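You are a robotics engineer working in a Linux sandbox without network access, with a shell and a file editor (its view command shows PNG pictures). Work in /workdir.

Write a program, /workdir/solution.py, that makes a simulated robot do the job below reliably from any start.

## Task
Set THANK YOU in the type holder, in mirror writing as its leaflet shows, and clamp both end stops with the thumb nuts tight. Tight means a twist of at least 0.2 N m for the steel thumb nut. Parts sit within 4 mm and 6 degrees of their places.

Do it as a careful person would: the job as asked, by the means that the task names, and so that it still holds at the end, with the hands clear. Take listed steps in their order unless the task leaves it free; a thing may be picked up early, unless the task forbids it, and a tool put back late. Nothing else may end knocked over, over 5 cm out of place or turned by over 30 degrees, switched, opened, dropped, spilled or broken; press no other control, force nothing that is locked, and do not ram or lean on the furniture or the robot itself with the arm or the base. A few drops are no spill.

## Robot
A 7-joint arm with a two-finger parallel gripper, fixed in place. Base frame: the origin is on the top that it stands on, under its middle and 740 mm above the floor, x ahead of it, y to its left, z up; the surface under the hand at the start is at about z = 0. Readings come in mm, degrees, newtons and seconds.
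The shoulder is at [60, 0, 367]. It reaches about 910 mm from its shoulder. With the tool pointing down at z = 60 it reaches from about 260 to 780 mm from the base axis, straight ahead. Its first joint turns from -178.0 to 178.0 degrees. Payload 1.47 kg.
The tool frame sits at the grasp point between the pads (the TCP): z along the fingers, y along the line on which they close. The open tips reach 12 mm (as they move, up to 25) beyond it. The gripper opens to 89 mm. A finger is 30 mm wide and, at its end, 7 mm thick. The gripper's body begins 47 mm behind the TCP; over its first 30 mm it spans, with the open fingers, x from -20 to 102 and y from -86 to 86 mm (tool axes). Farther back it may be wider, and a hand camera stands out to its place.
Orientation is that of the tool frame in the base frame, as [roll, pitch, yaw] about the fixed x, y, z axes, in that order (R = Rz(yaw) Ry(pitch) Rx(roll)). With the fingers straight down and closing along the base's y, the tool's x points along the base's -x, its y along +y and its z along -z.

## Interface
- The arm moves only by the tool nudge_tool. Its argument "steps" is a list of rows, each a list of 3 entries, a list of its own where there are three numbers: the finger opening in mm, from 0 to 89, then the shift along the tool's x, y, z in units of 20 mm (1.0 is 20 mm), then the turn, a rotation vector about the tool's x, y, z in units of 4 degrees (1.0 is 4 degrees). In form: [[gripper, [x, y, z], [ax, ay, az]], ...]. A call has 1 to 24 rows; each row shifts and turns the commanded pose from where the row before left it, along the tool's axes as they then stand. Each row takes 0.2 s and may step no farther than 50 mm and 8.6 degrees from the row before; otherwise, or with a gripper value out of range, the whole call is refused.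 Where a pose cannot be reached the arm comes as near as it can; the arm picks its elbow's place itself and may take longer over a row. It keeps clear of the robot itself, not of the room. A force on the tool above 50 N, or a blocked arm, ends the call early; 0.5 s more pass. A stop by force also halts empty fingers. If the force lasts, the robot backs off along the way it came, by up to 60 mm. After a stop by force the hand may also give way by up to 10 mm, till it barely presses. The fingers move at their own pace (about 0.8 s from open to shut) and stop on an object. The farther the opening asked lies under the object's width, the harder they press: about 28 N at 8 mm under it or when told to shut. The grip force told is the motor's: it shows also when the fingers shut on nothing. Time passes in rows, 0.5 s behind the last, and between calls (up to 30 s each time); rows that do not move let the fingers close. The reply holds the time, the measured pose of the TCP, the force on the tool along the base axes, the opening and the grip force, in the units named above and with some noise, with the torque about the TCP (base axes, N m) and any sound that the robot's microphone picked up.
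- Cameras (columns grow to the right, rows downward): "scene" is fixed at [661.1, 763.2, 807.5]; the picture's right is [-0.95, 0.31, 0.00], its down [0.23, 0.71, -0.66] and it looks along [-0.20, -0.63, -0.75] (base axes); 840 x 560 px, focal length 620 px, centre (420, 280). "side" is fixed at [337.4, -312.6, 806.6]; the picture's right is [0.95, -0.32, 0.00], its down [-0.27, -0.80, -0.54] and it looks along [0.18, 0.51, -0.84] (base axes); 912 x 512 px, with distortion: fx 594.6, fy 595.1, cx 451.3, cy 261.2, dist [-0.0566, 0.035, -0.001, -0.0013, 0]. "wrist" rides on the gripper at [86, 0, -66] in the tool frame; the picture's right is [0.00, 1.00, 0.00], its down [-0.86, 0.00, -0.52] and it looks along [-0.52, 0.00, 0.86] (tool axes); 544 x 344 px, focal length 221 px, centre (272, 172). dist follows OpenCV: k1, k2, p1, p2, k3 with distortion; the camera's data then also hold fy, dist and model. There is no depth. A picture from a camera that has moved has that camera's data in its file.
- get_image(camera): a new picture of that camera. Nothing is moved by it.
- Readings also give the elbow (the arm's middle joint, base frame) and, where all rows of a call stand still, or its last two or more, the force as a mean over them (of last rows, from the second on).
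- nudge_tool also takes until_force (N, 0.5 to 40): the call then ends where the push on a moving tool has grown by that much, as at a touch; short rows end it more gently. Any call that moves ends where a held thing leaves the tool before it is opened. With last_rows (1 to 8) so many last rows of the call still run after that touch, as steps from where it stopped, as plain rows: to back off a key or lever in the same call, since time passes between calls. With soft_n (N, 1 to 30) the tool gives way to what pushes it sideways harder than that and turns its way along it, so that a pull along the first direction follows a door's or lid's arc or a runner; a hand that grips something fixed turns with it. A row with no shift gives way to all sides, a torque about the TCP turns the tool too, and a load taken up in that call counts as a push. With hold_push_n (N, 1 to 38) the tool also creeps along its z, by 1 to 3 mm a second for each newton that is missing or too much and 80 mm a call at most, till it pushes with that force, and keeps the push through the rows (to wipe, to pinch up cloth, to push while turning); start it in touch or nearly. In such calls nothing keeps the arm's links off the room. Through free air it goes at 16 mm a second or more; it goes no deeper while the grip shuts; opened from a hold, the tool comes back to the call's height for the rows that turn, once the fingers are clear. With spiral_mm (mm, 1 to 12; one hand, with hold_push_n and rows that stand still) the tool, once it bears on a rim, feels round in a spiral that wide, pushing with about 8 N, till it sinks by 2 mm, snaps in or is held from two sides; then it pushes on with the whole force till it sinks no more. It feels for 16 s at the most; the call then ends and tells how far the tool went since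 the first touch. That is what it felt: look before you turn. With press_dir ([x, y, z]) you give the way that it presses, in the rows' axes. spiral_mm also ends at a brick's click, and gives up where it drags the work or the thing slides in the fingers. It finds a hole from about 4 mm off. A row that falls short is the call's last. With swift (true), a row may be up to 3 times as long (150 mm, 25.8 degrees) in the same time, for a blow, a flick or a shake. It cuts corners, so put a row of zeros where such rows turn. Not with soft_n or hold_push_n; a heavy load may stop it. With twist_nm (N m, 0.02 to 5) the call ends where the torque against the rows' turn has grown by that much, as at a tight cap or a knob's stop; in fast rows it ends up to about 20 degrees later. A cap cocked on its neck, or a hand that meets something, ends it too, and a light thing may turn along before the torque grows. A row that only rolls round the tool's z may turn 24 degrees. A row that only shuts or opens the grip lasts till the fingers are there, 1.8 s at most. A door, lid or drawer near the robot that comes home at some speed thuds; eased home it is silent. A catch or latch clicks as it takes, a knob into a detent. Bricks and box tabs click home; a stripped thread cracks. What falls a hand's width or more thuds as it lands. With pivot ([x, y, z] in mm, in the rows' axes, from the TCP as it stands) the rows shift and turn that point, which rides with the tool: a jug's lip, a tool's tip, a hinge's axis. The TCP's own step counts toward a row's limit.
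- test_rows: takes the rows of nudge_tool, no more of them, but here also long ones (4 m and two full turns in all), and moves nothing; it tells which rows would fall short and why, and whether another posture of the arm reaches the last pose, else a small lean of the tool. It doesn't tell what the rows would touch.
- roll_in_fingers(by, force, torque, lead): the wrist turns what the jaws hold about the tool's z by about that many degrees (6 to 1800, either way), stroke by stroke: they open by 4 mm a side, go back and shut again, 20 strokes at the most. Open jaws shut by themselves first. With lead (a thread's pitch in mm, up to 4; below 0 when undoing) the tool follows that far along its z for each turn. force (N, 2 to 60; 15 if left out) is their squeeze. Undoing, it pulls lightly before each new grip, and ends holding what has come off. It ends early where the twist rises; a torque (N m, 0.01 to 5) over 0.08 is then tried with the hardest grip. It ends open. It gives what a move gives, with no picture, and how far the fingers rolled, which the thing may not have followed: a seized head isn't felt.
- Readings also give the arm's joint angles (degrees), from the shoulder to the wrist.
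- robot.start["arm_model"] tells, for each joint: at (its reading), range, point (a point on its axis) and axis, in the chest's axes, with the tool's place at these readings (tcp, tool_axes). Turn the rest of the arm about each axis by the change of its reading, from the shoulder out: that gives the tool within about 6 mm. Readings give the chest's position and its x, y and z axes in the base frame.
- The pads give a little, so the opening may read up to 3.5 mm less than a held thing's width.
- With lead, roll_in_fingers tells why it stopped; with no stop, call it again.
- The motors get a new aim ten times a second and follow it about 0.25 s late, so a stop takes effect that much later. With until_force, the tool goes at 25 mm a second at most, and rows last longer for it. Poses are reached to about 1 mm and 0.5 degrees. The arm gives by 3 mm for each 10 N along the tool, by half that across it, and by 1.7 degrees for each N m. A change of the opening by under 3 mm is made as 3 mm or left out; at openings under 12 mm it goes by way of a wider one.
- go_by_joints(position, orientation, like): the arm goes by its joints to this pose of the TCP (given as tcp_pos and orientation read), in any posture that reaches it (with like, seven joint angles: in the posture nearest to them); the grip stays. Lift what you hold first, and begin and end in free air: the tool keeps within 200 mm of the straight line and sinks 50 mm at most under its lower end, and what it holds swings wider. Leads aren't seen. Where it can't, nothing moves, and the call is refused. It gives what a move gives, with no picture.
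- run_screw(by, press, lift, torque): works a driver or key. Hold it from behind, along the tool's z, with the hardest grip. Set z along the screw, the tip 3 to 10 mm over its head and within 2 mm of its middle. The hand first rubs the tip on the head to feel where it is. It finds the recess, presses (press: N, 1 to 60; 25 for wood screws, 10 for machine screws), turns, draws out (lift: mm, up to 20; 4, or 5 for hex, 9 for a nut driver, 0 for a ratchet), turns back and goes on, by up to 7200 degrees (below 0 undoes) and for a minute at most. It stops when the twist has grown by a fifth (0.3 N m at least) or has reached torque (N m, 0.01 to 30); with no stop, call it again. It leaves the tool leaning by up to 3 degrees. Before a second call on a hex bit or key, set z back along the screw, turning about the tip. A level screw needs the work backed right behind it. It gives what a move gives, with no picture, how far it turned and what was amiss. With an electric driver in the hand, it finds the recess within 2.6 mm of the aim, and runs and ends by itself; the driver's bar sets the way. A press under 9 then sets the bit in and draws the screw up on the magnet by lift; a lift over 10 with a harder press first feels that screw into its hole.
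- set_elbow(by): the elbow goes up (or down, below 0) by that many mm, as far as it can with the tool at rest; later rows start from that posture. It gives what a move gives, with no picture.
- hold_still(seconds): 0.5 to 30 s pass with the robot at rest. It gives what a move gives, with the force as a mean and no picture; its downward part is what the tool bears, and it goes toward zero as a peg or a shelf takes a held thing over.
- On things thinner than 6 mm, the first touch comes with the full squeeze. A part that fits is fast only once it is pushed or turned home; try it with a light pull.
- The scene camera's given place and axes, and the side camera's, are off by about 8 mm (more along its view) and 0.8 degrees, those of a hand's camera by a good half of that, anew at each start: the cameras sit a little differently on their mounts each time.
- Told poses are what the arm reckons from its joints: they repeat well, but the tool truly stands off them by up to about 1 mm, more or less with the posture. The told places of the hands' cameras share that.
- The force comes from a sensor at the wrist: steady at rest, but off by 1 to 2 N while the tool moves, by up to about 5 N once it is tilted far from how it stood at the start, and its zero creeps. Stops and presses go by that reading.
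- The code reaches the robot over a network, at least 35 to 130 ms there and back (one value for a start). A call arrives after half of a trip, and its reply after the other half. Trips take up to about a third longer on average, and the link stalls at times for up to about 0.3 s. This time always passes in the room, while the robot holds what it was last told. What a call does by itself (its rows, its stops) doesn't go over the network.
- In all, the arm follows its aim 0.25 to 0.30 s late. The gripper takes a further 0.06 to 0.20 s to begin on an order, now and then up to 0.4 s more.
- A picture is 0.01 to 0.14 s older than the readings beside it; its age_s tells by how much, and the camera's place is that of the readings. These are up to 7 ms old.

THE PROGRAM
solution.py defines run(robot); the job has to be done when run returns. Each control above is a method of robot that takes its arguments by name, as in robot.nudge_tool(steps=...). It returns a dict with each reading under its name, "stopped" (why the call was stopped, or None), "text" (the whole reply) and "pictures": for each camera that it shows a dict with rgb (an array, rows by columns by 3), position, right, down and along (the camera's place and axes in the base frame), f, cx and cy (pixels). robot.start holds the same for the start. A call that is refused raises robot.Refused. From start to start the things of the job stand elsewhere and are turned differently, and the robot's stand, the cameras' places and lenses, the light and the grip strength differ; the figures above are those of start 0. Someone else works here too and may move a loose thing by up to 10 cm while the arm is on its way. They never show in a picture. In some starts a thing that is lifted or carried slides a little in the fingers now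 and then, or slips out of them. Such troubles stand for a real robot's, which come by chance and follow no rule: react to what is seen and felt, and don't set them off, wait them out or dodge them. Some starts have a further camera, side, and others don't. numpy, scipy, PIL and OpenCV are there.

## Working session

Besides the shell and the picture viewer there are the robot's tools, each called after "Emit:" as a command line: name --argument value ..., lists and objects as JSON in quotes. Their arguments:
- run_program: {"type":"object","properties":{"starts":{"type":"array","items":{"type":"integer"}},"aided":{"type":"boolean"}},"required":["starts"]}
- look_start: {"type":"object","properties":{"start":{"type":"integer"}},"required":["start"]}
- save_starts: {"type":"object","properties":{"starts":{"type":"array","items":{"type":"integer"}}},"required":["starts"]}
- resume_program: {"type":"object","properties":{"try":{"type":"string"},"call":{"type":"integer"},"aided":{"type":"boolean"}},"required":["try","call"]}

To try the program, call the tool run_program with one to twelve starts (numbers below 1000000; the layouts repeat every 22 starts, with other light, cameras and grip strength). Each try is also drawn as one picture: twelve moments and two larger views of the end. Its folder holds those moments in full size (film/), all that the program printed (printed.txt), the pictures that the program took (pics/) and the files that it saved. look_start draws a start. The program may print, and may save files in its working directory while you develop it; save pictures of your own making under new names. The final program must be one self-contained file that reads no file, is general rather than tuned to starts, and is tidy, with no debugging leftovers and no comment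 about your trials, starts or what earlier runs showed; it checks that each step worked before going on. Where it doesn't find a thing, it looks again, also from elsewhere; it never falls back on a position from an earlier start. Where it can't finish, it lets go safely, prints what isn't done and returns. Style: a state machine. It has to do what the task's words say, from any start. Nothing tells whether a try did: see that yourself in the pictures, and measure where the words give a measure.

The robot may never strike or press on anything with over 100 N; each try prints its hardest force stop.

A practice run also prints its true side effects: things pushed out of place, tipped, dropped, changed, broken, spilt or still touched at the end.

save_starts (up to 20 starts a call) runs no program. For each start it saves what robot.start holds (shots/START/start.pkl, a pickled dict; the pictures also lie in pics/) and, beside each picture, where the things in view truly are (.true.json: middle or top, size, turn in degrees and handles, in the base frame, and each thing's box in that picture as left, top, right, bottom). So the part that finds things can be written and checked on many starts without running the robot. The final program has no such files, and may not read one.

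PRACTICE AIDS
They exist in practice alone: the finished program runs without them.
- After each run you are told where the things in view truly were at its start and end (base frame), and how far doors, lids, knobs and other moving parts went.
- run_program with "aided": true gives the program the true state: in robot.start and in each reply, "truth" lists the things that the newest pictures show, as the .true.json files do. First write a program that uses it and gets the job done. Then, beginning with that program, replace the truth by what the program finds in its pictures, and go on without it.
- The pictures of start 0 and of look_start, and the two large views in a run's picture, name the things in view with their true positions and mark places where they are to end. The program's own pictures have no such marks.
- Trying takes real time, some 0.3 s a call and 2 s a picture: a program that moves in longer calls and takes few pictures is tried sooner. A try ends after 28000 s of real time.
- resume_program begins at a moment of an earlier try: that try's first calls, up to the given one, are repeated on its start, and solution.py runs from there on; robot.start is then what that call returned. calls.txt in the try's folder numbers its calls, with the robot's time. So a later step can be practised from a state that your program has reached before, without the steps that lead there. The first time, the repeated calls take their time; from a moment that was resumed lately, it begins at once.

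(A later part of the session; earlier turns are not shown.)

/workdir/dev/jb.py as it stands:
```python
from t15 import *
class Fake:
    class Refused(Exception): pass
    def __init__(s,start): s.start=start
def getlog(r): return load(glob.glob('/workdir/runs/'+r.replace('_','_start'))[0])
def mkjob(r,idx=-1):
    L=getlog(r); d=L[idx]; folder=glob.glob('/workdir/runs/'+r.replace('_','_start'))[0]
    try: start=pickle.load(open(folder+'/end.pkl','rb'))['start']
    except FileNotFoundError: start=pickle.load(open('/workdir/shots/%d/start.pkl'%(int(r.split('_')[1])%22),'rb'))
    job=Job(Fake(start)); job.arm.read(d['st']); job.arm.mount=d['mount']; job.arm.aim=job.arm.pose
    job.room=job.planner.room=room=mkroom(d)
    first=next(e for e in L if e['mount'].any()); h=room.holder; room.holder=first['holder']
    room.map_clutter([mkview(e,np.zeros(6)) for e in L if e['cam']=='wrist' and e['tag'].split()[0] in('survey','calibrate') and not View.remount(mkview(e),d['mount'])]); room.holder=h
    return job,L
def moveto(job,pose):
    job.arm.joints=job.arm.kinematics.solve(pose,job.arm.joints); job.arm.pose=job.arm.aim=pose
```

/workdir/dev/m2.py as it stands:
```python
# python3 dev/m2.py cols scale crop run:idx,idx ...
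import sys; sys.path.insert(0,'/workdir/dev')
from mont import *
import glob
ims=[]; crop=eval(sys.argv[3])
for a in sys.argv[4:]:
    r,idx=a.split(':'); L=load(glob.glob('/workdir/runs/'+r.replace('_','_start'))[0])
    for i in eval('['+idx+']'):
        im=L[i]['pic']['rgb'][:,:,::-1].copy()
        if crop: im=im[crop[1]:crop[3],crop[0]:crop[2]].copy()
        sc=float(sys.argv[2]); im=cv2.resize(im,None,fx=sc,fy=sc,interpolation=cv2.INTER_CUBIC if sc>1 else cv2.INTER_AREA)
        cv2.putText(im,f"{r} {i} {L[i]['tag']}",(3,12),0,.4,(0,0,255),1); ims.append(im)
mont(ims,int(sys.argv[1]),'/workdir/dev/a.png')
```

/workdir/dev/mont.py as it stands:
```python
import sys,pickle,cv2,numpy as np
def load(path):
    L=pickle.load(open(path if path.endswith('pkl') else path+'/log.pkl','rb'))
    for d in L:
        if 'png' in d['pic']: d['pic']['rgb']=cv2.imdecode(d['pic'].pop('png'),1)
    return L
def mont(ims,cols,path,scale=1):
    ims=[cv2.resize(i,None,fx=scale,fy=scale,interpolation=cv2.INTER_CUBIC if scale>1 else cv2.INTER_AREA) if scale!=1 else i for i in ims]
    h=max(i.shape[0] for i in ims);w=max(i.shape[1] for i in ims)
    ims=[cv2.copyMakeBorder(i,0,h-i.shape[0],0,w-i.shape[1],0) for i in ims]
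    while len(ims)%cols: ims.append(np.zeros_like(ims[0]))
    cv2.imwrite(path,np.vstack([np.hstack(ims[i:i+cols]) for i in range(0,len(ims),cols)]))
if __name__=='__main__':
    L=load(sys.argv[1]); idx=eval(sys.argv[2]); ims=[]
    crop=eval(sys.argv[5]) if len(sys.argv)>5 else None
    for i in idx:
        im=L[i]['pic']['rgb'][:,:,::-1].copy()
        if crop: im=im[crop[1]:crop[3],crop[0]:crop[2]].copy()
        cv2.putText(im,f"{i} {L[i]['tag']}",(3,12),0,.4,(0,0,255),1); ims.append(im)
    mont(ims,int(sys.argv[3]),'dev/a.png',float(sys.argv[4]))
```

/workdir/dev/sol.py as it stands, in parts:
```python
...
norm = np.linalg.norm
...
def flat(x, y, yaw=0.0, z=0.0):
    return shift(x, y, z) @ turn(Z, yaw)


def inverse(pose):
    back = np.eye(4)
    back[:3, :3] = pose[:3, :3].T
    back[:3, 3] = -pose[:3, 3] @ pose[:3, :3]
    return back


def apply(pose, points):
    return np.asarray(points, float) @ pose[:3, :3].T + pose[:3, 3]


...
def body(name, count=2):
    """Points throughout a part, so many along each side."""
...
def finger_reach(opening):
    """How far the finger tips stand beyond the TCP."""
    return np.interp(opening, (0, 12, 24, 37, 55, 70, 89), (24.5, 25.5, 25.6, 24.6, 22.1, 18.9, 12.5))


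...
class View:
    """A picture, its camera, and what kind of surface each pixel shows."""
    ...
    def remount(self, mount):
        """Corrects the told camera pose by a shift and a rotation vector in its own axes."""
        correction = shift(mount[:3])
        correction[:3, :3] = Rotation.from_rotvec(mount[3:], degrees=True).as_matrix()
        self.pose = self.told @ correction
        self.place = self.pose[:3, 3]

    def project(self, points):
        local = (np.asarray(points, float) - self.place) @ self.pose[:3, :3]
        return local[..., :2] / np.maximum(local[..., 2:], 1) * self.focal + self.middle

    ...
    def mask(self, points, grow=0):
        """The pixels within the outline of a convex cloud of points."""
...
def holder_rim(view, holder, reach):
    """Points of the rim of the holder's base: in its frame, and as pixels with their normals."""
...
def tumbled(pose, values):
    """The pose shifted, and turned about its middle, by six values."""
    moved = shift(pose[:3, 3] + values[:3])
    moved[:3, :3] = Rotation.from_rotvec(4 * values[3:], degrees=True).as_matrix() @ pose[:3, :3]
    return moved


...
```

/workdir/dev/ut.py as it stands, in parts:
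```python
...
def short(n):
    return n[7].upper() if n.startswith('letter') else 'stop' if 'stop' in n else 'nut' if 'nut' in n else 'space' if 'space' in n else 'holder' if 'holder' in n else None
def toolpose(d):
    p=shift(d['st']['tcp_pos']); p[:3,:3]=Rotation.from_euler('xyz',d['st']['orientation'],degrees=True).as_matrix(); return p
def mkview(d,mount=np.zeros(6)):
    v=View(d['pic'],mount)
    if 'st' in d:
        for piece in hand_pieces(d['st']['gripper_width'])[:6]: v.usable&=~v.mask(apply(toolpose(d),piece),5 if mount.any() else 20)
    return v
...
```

View /workdir/dev/a.png

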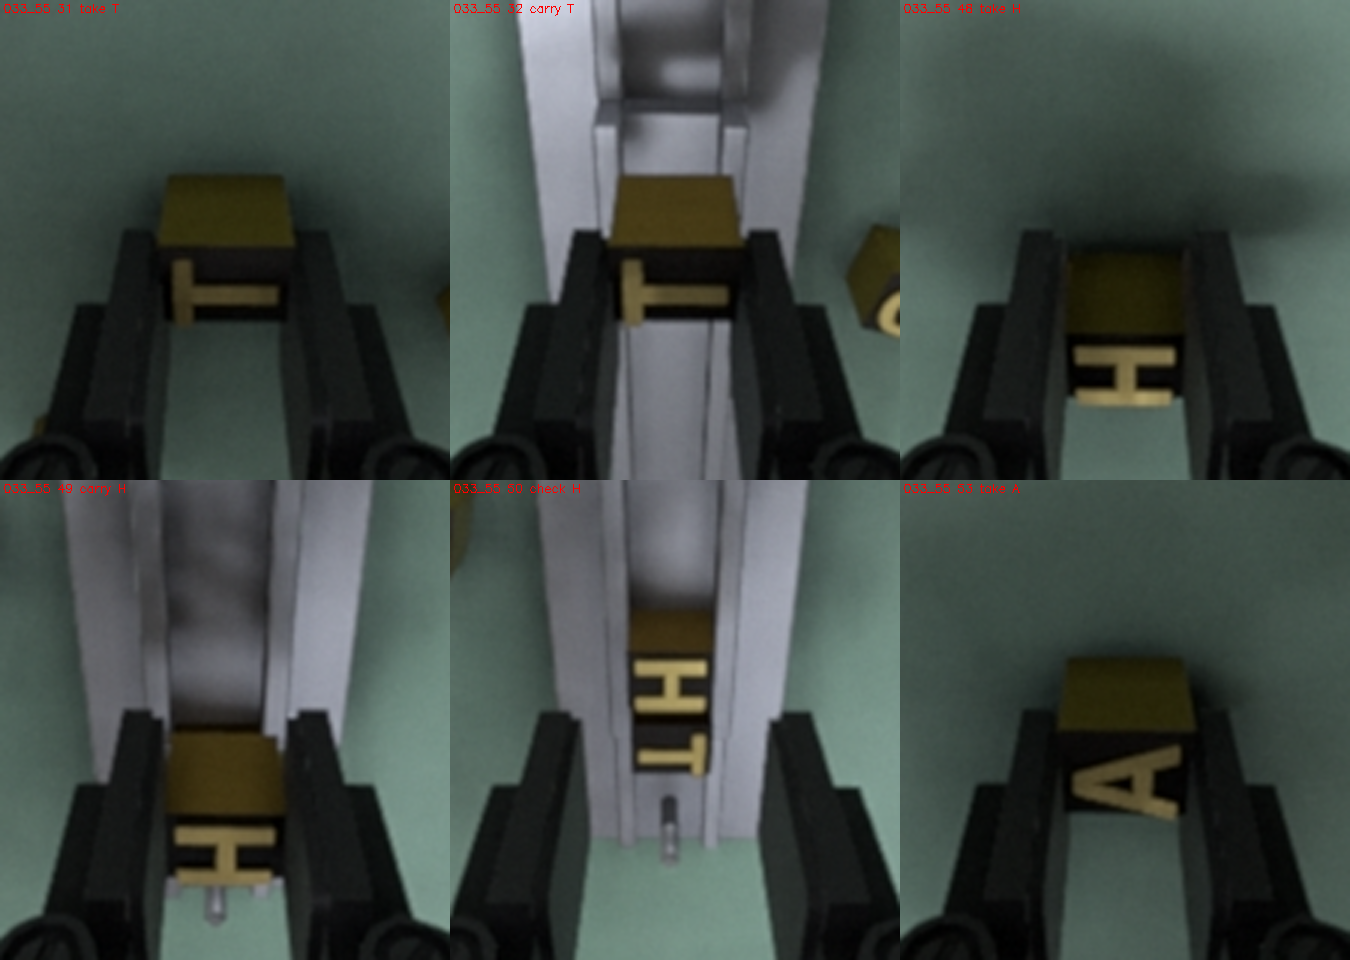

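```bash
cd /workdir/dev; cat > t24.py <<'E'
from jb import *
def bundle(L,free,tags,verbose=False):
    i0=next(i for i,e in enumerate(L) if e['mount'].any()); m=L[i0]['mount']; h=L[i0]['holder']
    ds=[]
    for d in L:
        if d['cam']!='wrist': continue
        if d['tag'].startswith('make_room'): break
        if d['tag'].split()[0] in tags: ds.append(d)
    vs=[]
    for d in ds:
        v=mkview(d,m)
        if d['tag'].startswith('carry'):
            name=d['tag'].split()[1]; v.usable&=~v.mask(apply(toolpose(d)@inverse(d['grasp']),body(name)),4)
        vs.append(v)
    rims=[holder_rim(v,h,4) for v in vs]; keep=[i for i,r in enumerate(rims) if len(r[0])>15]
    vs=[vs[i] for i in keep]; rims=[rims[i] for i in keep]; ds=[ds[i] for i in keep]
    f0=vs[0].focal; c0=vs[0].middle.copy()
    def errs(x,split=False):
        p=np.zeros(17); p[:10]=x[:10]; p[[10+k for k in free]]=x[10:]
        pose=tumbled(h@flat(*p[6:9]),np.r_[0,0,p[14],p[15]/4,p[16]/4,0]); out=[]
        for v,(pts,pix,nrm) in zip(vs,rims):
            v.remount(p[:6]); loc=(apply(pose,pts)-v.place)@v.pose[:3,:3]; u=loc[:,:2]/loc[:,2:]
            u=u*(1+p[11]/100*(u**2).sum(1,keepdims=True))*f0*(1+p[10]/100)+c0+p[12:14]
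            out.append(((u-pix)*nrm).sum(1)+p[9])
        return out if split else np.concatenate(out+[x[:6]*.02])
    res=least_squares(errs,np.r_[m,np.zeros(4+len(free))],loss='soft_l1',f_scale=.4)
    if verbose:
        for d,e in zip(ds,errs(res.x,1)): print('     ',d['tag'],len(e),'%.2f %.2f'%(e.mean(),e.std()),round(toolpose(d)[2,3]))
    return res.x,np.sqrt(np.mean(np.minimum(res.fun**2,2))),len(vs)
if __name__=='__main__':
  for r in sys.argv[1:]:
    L=getlog(r)
    for name,free in (('none',[]),('f',[0]),('k1',[1]),('c',[2,3]),('z',[4]),('tilt',[5,6]),('all',[0,1,2,3,4,5,6])):
        x,e,n=bundle(L,free,('survey','calibrate','inspect','carry','check','approach'))
        print(r,name,n,'%.3f'%e,x[:6],'b %.2f'%x[9],x[10:])
E
python3 t24.py 033_55 033_58 033_45 033_57 033_47
```

```text
033_55 none 15 0.411 [-2.15  3.91  0.31  0.64 -0.05 -0.17] b 0.39 []
033_55 f 15 0.408 [-2.15  3.66  0.9   0.59 -0.05 -0.16] b 0.40 [-0.3]
033_55 k1 15 0.394 [-2.13  3.75  0.87  0.62 -0.05 -0.15] b 0.41 [-0.35]
033_55 c 15 0.372 [-2.76  3.8   0.68  0.91 -0.15 -0.17] b 0.42 [-1.04 -1.16]
033_55 z 15 0.353 [-1.89  1.32  3.91  0.46 -0.07 -0.2 ] b 0.36 [-3.7]
033_55 tilt 15 0.395 [-2.19  3.97  0.27  0.65 -0.05 -0.17] b 0.42 [-0.19 -0.36]
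033_55 all 15 0.286 [-1.95 -0.08  6.02  0.64 -0.06 -0.16] b 0.40 [-0.29 -0.23 -0.11 -1.61 -4.57 -0.15 -0.14]
033_58 none 49 0.438 [  1.39   7.68 -12.44   0.19  -0.33   0.16] b 0.07 []
033_58 f 49 0.438 [  1.38   7.67 -12.73   0.19  -0.32   0.16] b 0.07 [0.15]
033_58 k1 49 0.435 [  1.37   7.69 -12.7    0.19  -0.32   0.16] b 0.09 [0.17]
033_58 c 49 0.437 [  1.4    7.74 -12.46   0.16  -0.33   0.16] b 0.07 [0.02 0.17]
033_58 z 49 0.437 [  1.4    7.52 -12.25   0.18  -0.33   0.16] b 0.07 [-0.24]
033_58 tilt 49 0.438 [  1.39   7.68 -12.41   0.19  -0.33   0.16] b 0.06 [-0.14  0.07]
033_58 all 49 0.433 [  1.38   7.56 -12.79   0.12  -0.31   0.15] b 0.08 [ 0.18  0.16  0.05  0.33 -0.33 -0.11  0.06]
033_45 none 52 0.345 [-2.45  3.56  3.89  0.21  0.36  0.21] b 0.44 []
033_45 f 52 0.344 [-2.45  3.59  4.05  0.22  0.36  0.21] b 0.44 [-0.1]
033_45 k1 52 0.343 [-2.45  3.54  3.77  0.21  0.36  0.22] b 0.45 [0.13]
033_45 c 52 0.343 [-2.37  3.53  3.88  0.22  0.4   0.21] b 0.44 [ 0.29 -0.06]
033_45 z 52 0.344 [-2.45  3.22  4.4   0.2   0.36  0.22] b 0.44 [-0.58]
033_45 tilt 52 0.341 [-2.46  3.59  3.89  0.22  0.36  0.22] b 0.44 [-0.13 -0.02]
033_45 all 52 0.335 [-2.38  3.41  4.19  0.28  0.41  0.21] b 0.46 [-0.16  0.12  0.3  -0.35 -0.18 -0.1  -0.04]
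033_57 none 51 0.366 [-0.16 -0.4  -2.12  0.12 -0.25 -0.38] b 0.09 []
033_57 f 51 0.367 [-0.17 -0.42 -2.42  0.11 -0.25 -0.38] b 0.10 [0.16]
033_57 k1 51 0.366 [-0.16 -0.42 -2.28  0.11 -0.25 -0.38] b 0.12 [0.14]
033_57 c 51 0.366 [ 0.01 -0.4  -2.11  0.14 -0.19 -0.4 ] b 0.10 [ 0.47 -0.06]
033_57 z 51 0.366 [-0.16 -0.3  -2.27  0.12 -0.25 -0.38] b 0.09 [0.18]
033_57 tilt 51 0.369 [-0.15 -0.42 -2.03  0.12 -0.25 -0.37] b 0.07 [-0.23 -0.06]
033_57 all 51 0.368 [ 0.01 -1.   -1.38  0.12 -0.2  -0.39] b 0.09 [ 0.01  0.12  0.46 -0.12 -0.94 -0.18 -0.06]
033_47 none 15 0.283 [2.32 0.75 3.17 0.52 0.02 0.02] b 0.09 []
033_47 f 15 0.281 [2.32 0.68 3.48 0.5  0.02 0.02] b 0.10 [-0.16]
033_47 k1 15 0.282 [2.32 0.75 3.23 0.52 0.02 0.02] b 0.10 [-0.04]
033_47 c 15 0.281 [2.22 0.61 3.19 0.58 0.02 0.01] b 0.10 [-0.12 -0.39]
033_47 z 15 0.283 [2.31 0.8  3.09 0.52 0.02 0.02] b 0.09 [0.08]
033_47 tilt 15 0.270 [2.29 0.67 3.17 0.5  0.03 0.02] b 0.08 [0.13 0.06]
033_47 all 15 0.262 [2.19 0.5  3.73 0.51 0.01 0.03] b 0.09 [-0.22 -0.07 -0.18 -0.23 -0.    0.15  0.05]
```

```bash
cd /workdir/dev; cat > t25.py <<'E'
from t24 import *
import os
L=getlog('033_55'); x,e,n=bundle(L,[],('survey','calibrate','inspect','carry','check','approach'),True)
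for folder in sorted(glob.glob('/workdir/runs/0[23]*')):
    if not os.path.exists(folder+'/log.pkl') or folder[-11:-8] in ('028','029','030','031','032'): continue
    try: L=pickle.load(open(folder+'/log.pkl','rb'))
    except Exception: continue
    E=[]
    for d in L:
        if d['tag'].startswith('carry') and d['truth'] and d.get('grasp') is not None:
            n=d['tag'].split()[1]; tp=toolpose(d); p=tp@inverse(d['grasp'])
            ts=[t for t in d['truth'] if short(t['name'])==n]
            if ts:
                t=min(ts,key=lambda t:norm(t['centre']-p[:3,3])); e=apply(inverse(tp),t['centre'])-inverse(d['grasp'])[:3,3]
                if norm(e)<7: E.append(e)
    if E: print(folder[14:],len(E),np.median(E,0),np.std(E,0),L[-1]['mount'])
E
python3 t25.py
```

```text
      survey None 130 0.08 0.30 330
      survey None 130 0.06 0.24 330
      survey None 121 0.07 0.17 330
      survey None 65 0.01 0.26 329
      survey None 41 -0.33 0.77 330
      calibrate None 130 -0.08 0.33 165
      calibrate None 84 -0.24 0.30 137
      calibrate None 110 -0.10 0.66 165
      calibrate None 92 -0.16 0.43 136
      inspect None 84 -0.17 0.41 106
      inspect None 68 0.14 0.22 105
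      inspect None 35 0.02 0.26 106
      inspect None 90 -0.44 0.59 91
      inspect None 44 0.25 0.51 141
      inspect None 35 0.49 0.34 106
022_start0 13 [ 0.17 -0.01  0.  ] [0.59 0.42 0.43] [-5.64 -1.51  4.31 -0.73 -0.33 -0.18]
022_start26 4 [ 1.38  0.01 -0.43] [0.48 0.22 0.2 ] [  0.52  -2.03 -12.5    0.12   0.09  -0.25]
023_start25 1 [ 0.54 -0.54 -0.38] [0. 0. 0.] [  1.28  -2.13 -13.69   0.38  -0.08   0.02]
023_start33 13 [ 0.21  0.26 -0.31] [0.58 0.69 0.24] [ 0.58  1.1   0.68 -0.37  0.45 -0.42]
024_start25 13 [ 0.36 -0.51 -0.1 ] [0.45 0.38 0.27] [  0.67  -2.91 -13.39   0.15   0.08   0.17]
024_start27 13 [ 0.93 -0.01 -0.19] [0.53 0.47 0.34] [-6.38 -4.94 -6.15  0.09  0.55 -0.92]
024_start43 13 [ 0.57  0.44 -0.5 ] [0.5  0.21 0.41] [-0.92 -0.81  9.07 -0.2   0.27 -0.75]
025_start0 21 [-0.43 -0.11  0.  ] [0.49 0.71 0.63] [-4.99 -1.67  4.26 -0.75 -0.55 -0.01]
025_start15 10 [1.07 0.05 0.74] [0.86 1.08 0.61] [ 1.09  1.59 24.12  0.31  0.34  0.41]
025_start7 9 [-0.02  0.78  0.89] [0.59 1.15 0.32] [-0.99 -0.26 10.13  0.02  0.11  0.65]
027_start44 13 [ 0.19  0.05 -0.27] [0.53 0.34 0.29] [-0.34 -1.53  7.45 -0.17 -0.05 -0.  ]
027_start45 12 [ 1.11 -0.25 -0.07] [0.71 0.51 1.03] [-2.27  3.42  4.73  0.12  0.19  0.61]
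027_start46 13 [ 0.85  0.35 -0.08] [0.51 0.5  0.32] [ 0.93 -1.73 -3.9  -0.22 -0.18 -0.  ]
027_start47 5 [1.14 1.83 0.1 ] [0.53 0.16 0.22] [ 3.42  2.32  4.42  0.59 -0.73  1.2 ]
027_start48 13 [ 0.84  0.43 -0.19] [0.47 0.37 0.41] [ 2.6  -1.57 -1.99 -0.33  0.25 -0.19]
027_start49 13 [ 0.91 -0.22 -0.12] [0.44 0.3  0.36] [ 3.21  2.25 -0.34  0.24 -0.37  0.17]
027_start50 5 [ 1.65 -0.1  -0.4 ] [0.72 0.47 0.34] [-5.99  3.62 -0.65  0.44  0.21  0.18]
027_start51 7 [ 1.7   0.51 -0.04] [0.4  0.44 0.18] [-0.5   4.44  9.67 -0.01 -0.47  0.48]
027_start52 13 [ 0.73  0.06 -0.23] [0.5  0.37 0.28] [-3.38 -1.39  8.03  0.21 -0.06  0.02]
027_start53 13 [0.09 0.55 0.1 ] [0.58 0.57 0.39] [-1.29  0.1  -1.55  0.42 -0.34 -0.16]
027_start54 14 [ 0.78 -0.36 -0.15] [0.49 0.31 0.79] [ 3.65  0.16 -4.7   0.43  0.11  0.32]
033_start45 14 [ 0.66 -0.12 -0.11] [0.44 0.45 0.67] [-2.07  3.59  4.64  0.26  0.27  0.23]
033_start47 13 [0.5  1.23 0.03] [0.83 0.49 0.44] [ 2.15  1.26  3.21  0.59 -0.02  0.18]
033_start50 11 [ 1.58 -0.71 -0.43] [0.64 0.58 0.73] [-6.    3.35 -1.03  0.36  0.27  0.06]
033_start51 12 [0.76 0.51 0.06] [0.37 0.36 0.27] [-1.36  3.53  9.1  -0.08  0.05 -0.23]
033_start55 102 [ 2.69  0.97 -0.23] [0.66 0.67 0.34] [-2.38  4.89  0.63  0.79 -0.03 -0.13]
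033_start56 13 [ 0.43  0.06 -0.12] [0.6  0.42 0.59] [ 0.79 -2.59  6.03 -0.31  0.17 -0.12]
033_start57 16 [ 1.02  0.05 -0.11] [0.44 0.38 1.13] [ 0.03 -0.28 -1.73  0.15 -0.32 -0.35]
033_start58 13 [ 0.87 -0.1  -0.  ] [0.44 0.49 0.47] [  1.73   7.22 -12.01   0.13  -0.36   0.15]
```

```bash
cd /workdir; python3 dev/m2.py 2 6 "(205,175,340,240)" 033_55:6,7 033_58:6,7; cd dev; python3 - <<'E'
from jb import *
for r in ('033_55','033_58'):
    L=getlog(r); m=L[-1]['mount']
    for i in (6,7):
        d=L[i]; v=mkview(d,m); w=d['st']['gripper_width']; tip=finger_reach(w)
        print(r,w,tip,(v.project(apply(toolpose(d),[(15,-w/2-7,tip),(15,-w/2,tip),(15,w/2,tip),(15,w/2+7,tip),(15,w/2+7,tip-17)]))-(205,175)).round(1).tolist())
E
```

```text
033_55 36.8 24.615384615384617 [[22.3, 17.2], [35.8, 17.2], [106.9, 17.5], [120.5, 17.5], [128.3, 39.7]]
033_55 36.8 24.615384615384617 [[22.4, 16.5], [35.9, 16.6], [107.0, 16.9], [120.5, 16.9], [128.4, 39.0]]
033_58 36.4 24.646153846153847 [[20.9, 11.1], [33.1, 11.1], [96.9, 10.9], [109.2, 10.9], [114.6, 30.1]]
033_58 36.4 24.646153846153847 [[21.3, 11.1], [33.6, 11.1], [97.3, 11.0], [109.6, 11.0], [115.1, 30.3]]
```

View /workdir/dev/a.png

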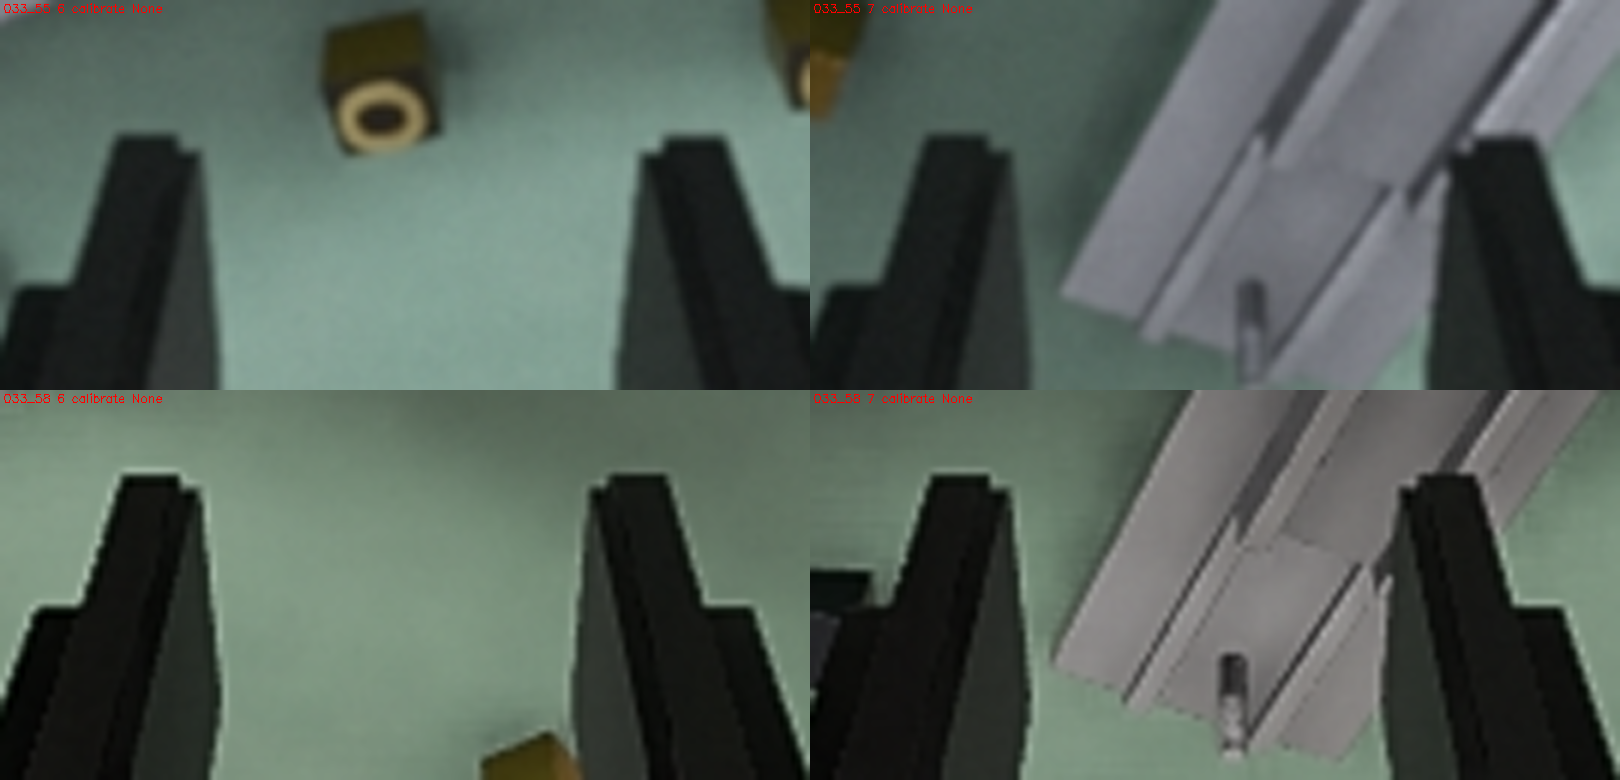

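```bash
cd /workdir/dev; cat > t26.py <<'E'
from jb import *
import os
def edges(view,layer,points,tangents,reach):
    pixels=view.project(points); t=view.project(points+tangents)-pixels; t/=norm(t,axis=1,keepdims=True)
    normals=t[:,::-1]*(-1,1); blur=0.8; offsets=np.arange(-reach-2*blur,reach+2*blur,.5)
    taps=(pixels[:,None,None]+normals[:,None,None]*offsets[:,None,None]+t[:,None,None]*np.arange(-2,3)[:,None]).astype(np.float32)
    prof=cv2.remap(layer.astype(np.float32),taps.reshape(len(points),-1,2),None,cv2.INTER_LINEAR).reshape(taps.shape[:3]).mean(2)
    fall=abs(gaussian_filter1d(prof,2*blur,axis=1,order=1,mode='nearest'))
    peak=np.where(abs(offsets)<=reach,fall,-np.inf).argmax(1); e=np.arange(len(points))
    b,a,c=(fall[e,peak+i] for i in(-1,0,1)); found=offsets[peak]+.25*(b-c)/np.minimum(b-2*a+c,-1e-6)
    return normals*found[:,None]
def runs():
  for folder in sorted(glob.glob('/workdir/runs/0[23]*')):
    if not os.path.exists(folder+'/log.pkl') or folder[14:17] in ('028','029','030','031','032') or folder[14:17]<'022': continue
    L=pickle.load(open(folder+'/log.pkl','rb'))
    E=[]
    for d in L:
        if d['tag'].startswith('carry') and d['truth'] and d.get('grasp') is not None:
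            n=d['tag'].split()[1]; tp=toolpose(d); p=tp@inverse(d['grasp'])
            ts=[t for t in d['truth'] if short(t['name'])==n]
            if ts:
                t=min(ts,key=lambda t:norm(t['centre']-p[:3,3])); e=apply(inverse(tp),t['centre'])-inverse(d['grasp'])[:3,3]
                if norm(e)<7: E.append(e)
    if len(E)>3: yield folder[14:].replace('start',''),np.mean(E,0)
def camtool(L):
    ms=[inverse(toolpose(d))@View(d['pic']).told for d in L[1:25] if d['cam']=='wrist']
    m=np.median(ms,0); u,_,v=np.linalg.svd(m[:3,:3]); m[:3,:3]=u@v; return m
if __name__=='__main__':
  out=[]
  for r,E in runs():
    L=getlog(r); m=L[-1]['mount']; ct=camtool(L); R=[]; W=[]
    for d in L:
        if d['cam']=='wrist' and d['tag'].split()[0] in('survey','calibrate'):
            v=View(d['pic'],m); tp=v.told@inverse(ct); w=d['st']['gripper_width']; W.append(w); tip=finger_reach(37); p=37/2
            pts=[(13,s*(p+4.3),tip) for s in(-1,1)]+[(13,s*(p+7),tip-z) for z in (5,14) for s in(-1,1)]+[(13,s*(p+10.5),tip-19) for s in(-1,1)]
            tg=[Y]*2+[Z]*4+[Y]*2
            R.append(edges(v,v.rgb[...,1],apply(tp,pts),np.array(tg)@tp[:3,:3].T,7))
    R=np.median(R,0); o=np.r_[R[:2,1],R[2:6,0],R[6:,1]]; out.append(np.r_[E,o])
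    print(r,E[:2],o,'w %.1f'%np.mean(W),ct[:3,3],round(v.focal))
  out=np.array(out); print(np.corrcoef(out[:,0],out[:,3:5].mean(1))[0,1],np.polyfit(out[:,3:5].mean(1),out[:,0],1),np.median(out,0))
E
python3 t26.py
```

```text
022_0 [ 0.08 -0.01] [-0.49 -0.62 -2.12  2.19 -2.35  2.35 -3.45 -2.89] w 37.2 [ 86.15  -0.1  -66.74] 221
022_26 [1.44 0.06] [ 0.49  0.64 -1.52  0.3  -1.61  0.36 -1.22 -0.57] w 36.4 [ 85.72  -0.07 -65.94] 221
023_33 [-0.03  0.32] [-0.55 -0.82 -1.49  1.39 -1.54  1.5  -2.34 -2.37] w 36.8 [ 86.25  -0.02 -66.79] 221
024_25 [ 0.41 -0.52] [-0.33 -0.23 -0.41  1.82 -0.43  2.   -2.26 -2.26] w 36.9 [ 85.     0.05 -64.69] 221
024_27 [ 0.83 -0.16] [ 0.56  0.08 -0.74  2.37 -0.82  2.61 -2.21 -2.51] w 37.6 [ 86.21   0.01 -66.8 ] 221
024_43 [0.52 0.42] [-0.57 -0.59 -3.33  1.66 -3.62  1.8  -3.48 -3.01] w 37.2 [ 86.19  -0.1  -66.85] 221
025_0 [-0.39 -0.05] [-0.75 -0.68 -1.72  2.75 -1.87  3.   -3.74 -3.03] w 37.2 [ 86.18   0.   -66.82] 221
025_15 [1.33 0.47] [ 2.03  2.63 -2.77  0.38 -3.08  0.35 -1.95 -0.67] w 37.2 [ 86.15  -0.04 -66.85] 221
025_7 [0.22 0.33] [ 0.4   1.07 -1.95  0.81 -2.16  0.95 -2.74 -1.46] w 37.2 [ 86.13  -0.04 -66.85] 221
027_44 [ 0.02 -0.04] [-1.28 -1.01 -2.14  2.82 -2.21  3.12 -4.33 -4.14] w 37.2 [ 86.25  -0.01 -66.88] 221
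027_45 [ 0.98 -0.12] [ 0.38  0.76 -1.81  0.99 -1.97  1.08 -1.31 -0.14] w 37.3 [ 86.22   0.01 -66.82] 221
027_46 [0.7  0.42] [ 0.44  0.44 -1.53  0.93 -1.6   1.03 -1.79 -1.39] w 36.8 [ 86.21  -0.06 -66.88] 221
027_47 [1.4  1.83] [ 0.9   2.78 -2.9  -1.24 -3.09 -1.26 -1.55  1.64] w 37.1 [ 86.11  -0.07 -66.76] 221
027_48 [0.81 0.46] [-0.21 -0.03 -1.69  0.5  -1.92  0.48 -2.35 -1.79] w 36.4 [ 86.21   0.03 -66.84] 221
027_49 [ 0.93 -0.15] [-0.53 -0.45 -1.79  2.22 -1.82  2.45 -1.55 -1.56] w 37.2 [ 86.21  -0.02 -66.8 ] 221
027_50 [ 1.5 -0.1] [ 0.3   0.4  -1.03  1.16 -1.1   1.15 -0.79 -0.07] w 36.8 [ 86.24  -0.06 -66.84] 221
027_51 [1.72 0.42] [ 0.49  1.92 -1.98  0.36 -2.14  0.39 -1.15  1.09] w 37.2 [ 86.17  -0.11 -66.86] 221
027_52 [ 0.6  -0.08] [-0.39 -0.66 -0.73  2.56 -0.84  2.82 -3.7  -3.53] w 36.8 [ 86.22   0.04 -66.8 ] 221
027_53 [-0.03  0.51] [-0.27 -0.29 -0.73  1.37 -0.88  1.6  -2.08 -1.83] w 36.5 [ 86.24  -0.02 -66.79] 221
027_54 [ 0.79 -0.39] [-0.12 -0.15 -1.06  1.16 -1.14  1.28 -1.51 -1.53] w 36.4 [ 86.25  -0.06 -66.8 ] 221
033_45 [ 0.73 -0.09] [ 0.46  0.24 -0.79  2.2  -0.85  2.36 -1.01 -0.87] w 37.3 [ 86.25   0.04 -66.89] 221
033_47 [0.69 0.98] [-0.2   0.16 -2.97  0.85 -3.16  1.   -2.31 -1.39] w 37.1 [ 86.19   0.01 -66.8 ] 221
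033_50 [ 1.45 -0.4 ] [ 0.28  0.26 -0.89  1.53 -0.97  1.61 -0.77 -0.29] w 36.8 [ 86.14  -0.05 -66.78] 221
033_51 [0.88 0.61] [-0.4  -0.08 -1.74  2.06 -1.89  2.23 -1.89 -1.32] w 37.2 [ 86.14  -0.04 -66.85] 221
033_55 [2.83 0.97] [ 2.4   2.3  -2.51 -0.5  -2.63 -0.61  1.99  2.62] w 36.8 [ 86.25  -0.05 -66.73] 221
033_56 [ 0.19 -0.03] [-0.35 -0.27 -1.61  1.84 -1.83  2.05 -3.54 -3.13] w 36.7 [ 86.19  -0.06 -66.77] 221
033_57 [1.05 0.  ] [-0.35 -0.23 -1.09  1.79 -1.14  1.93 -2.07 -1.99] w 36.7 [ 86.34   0.01 -66.79] 221
033_58 [0.82 0.02] [-0.31 -0.29 -1.01  1.06 -0.97  1.12 -0.29 -0.21] w 36.4 [ 87.05  -0.18 -65.19] 221
0.7587260959514689 [0.58 0.71] [ 0.8   0.01 -0.08 -0.21 -0.05 -1.65  1.38 -1.83  1.55 -2.01 -1.5 ]
```

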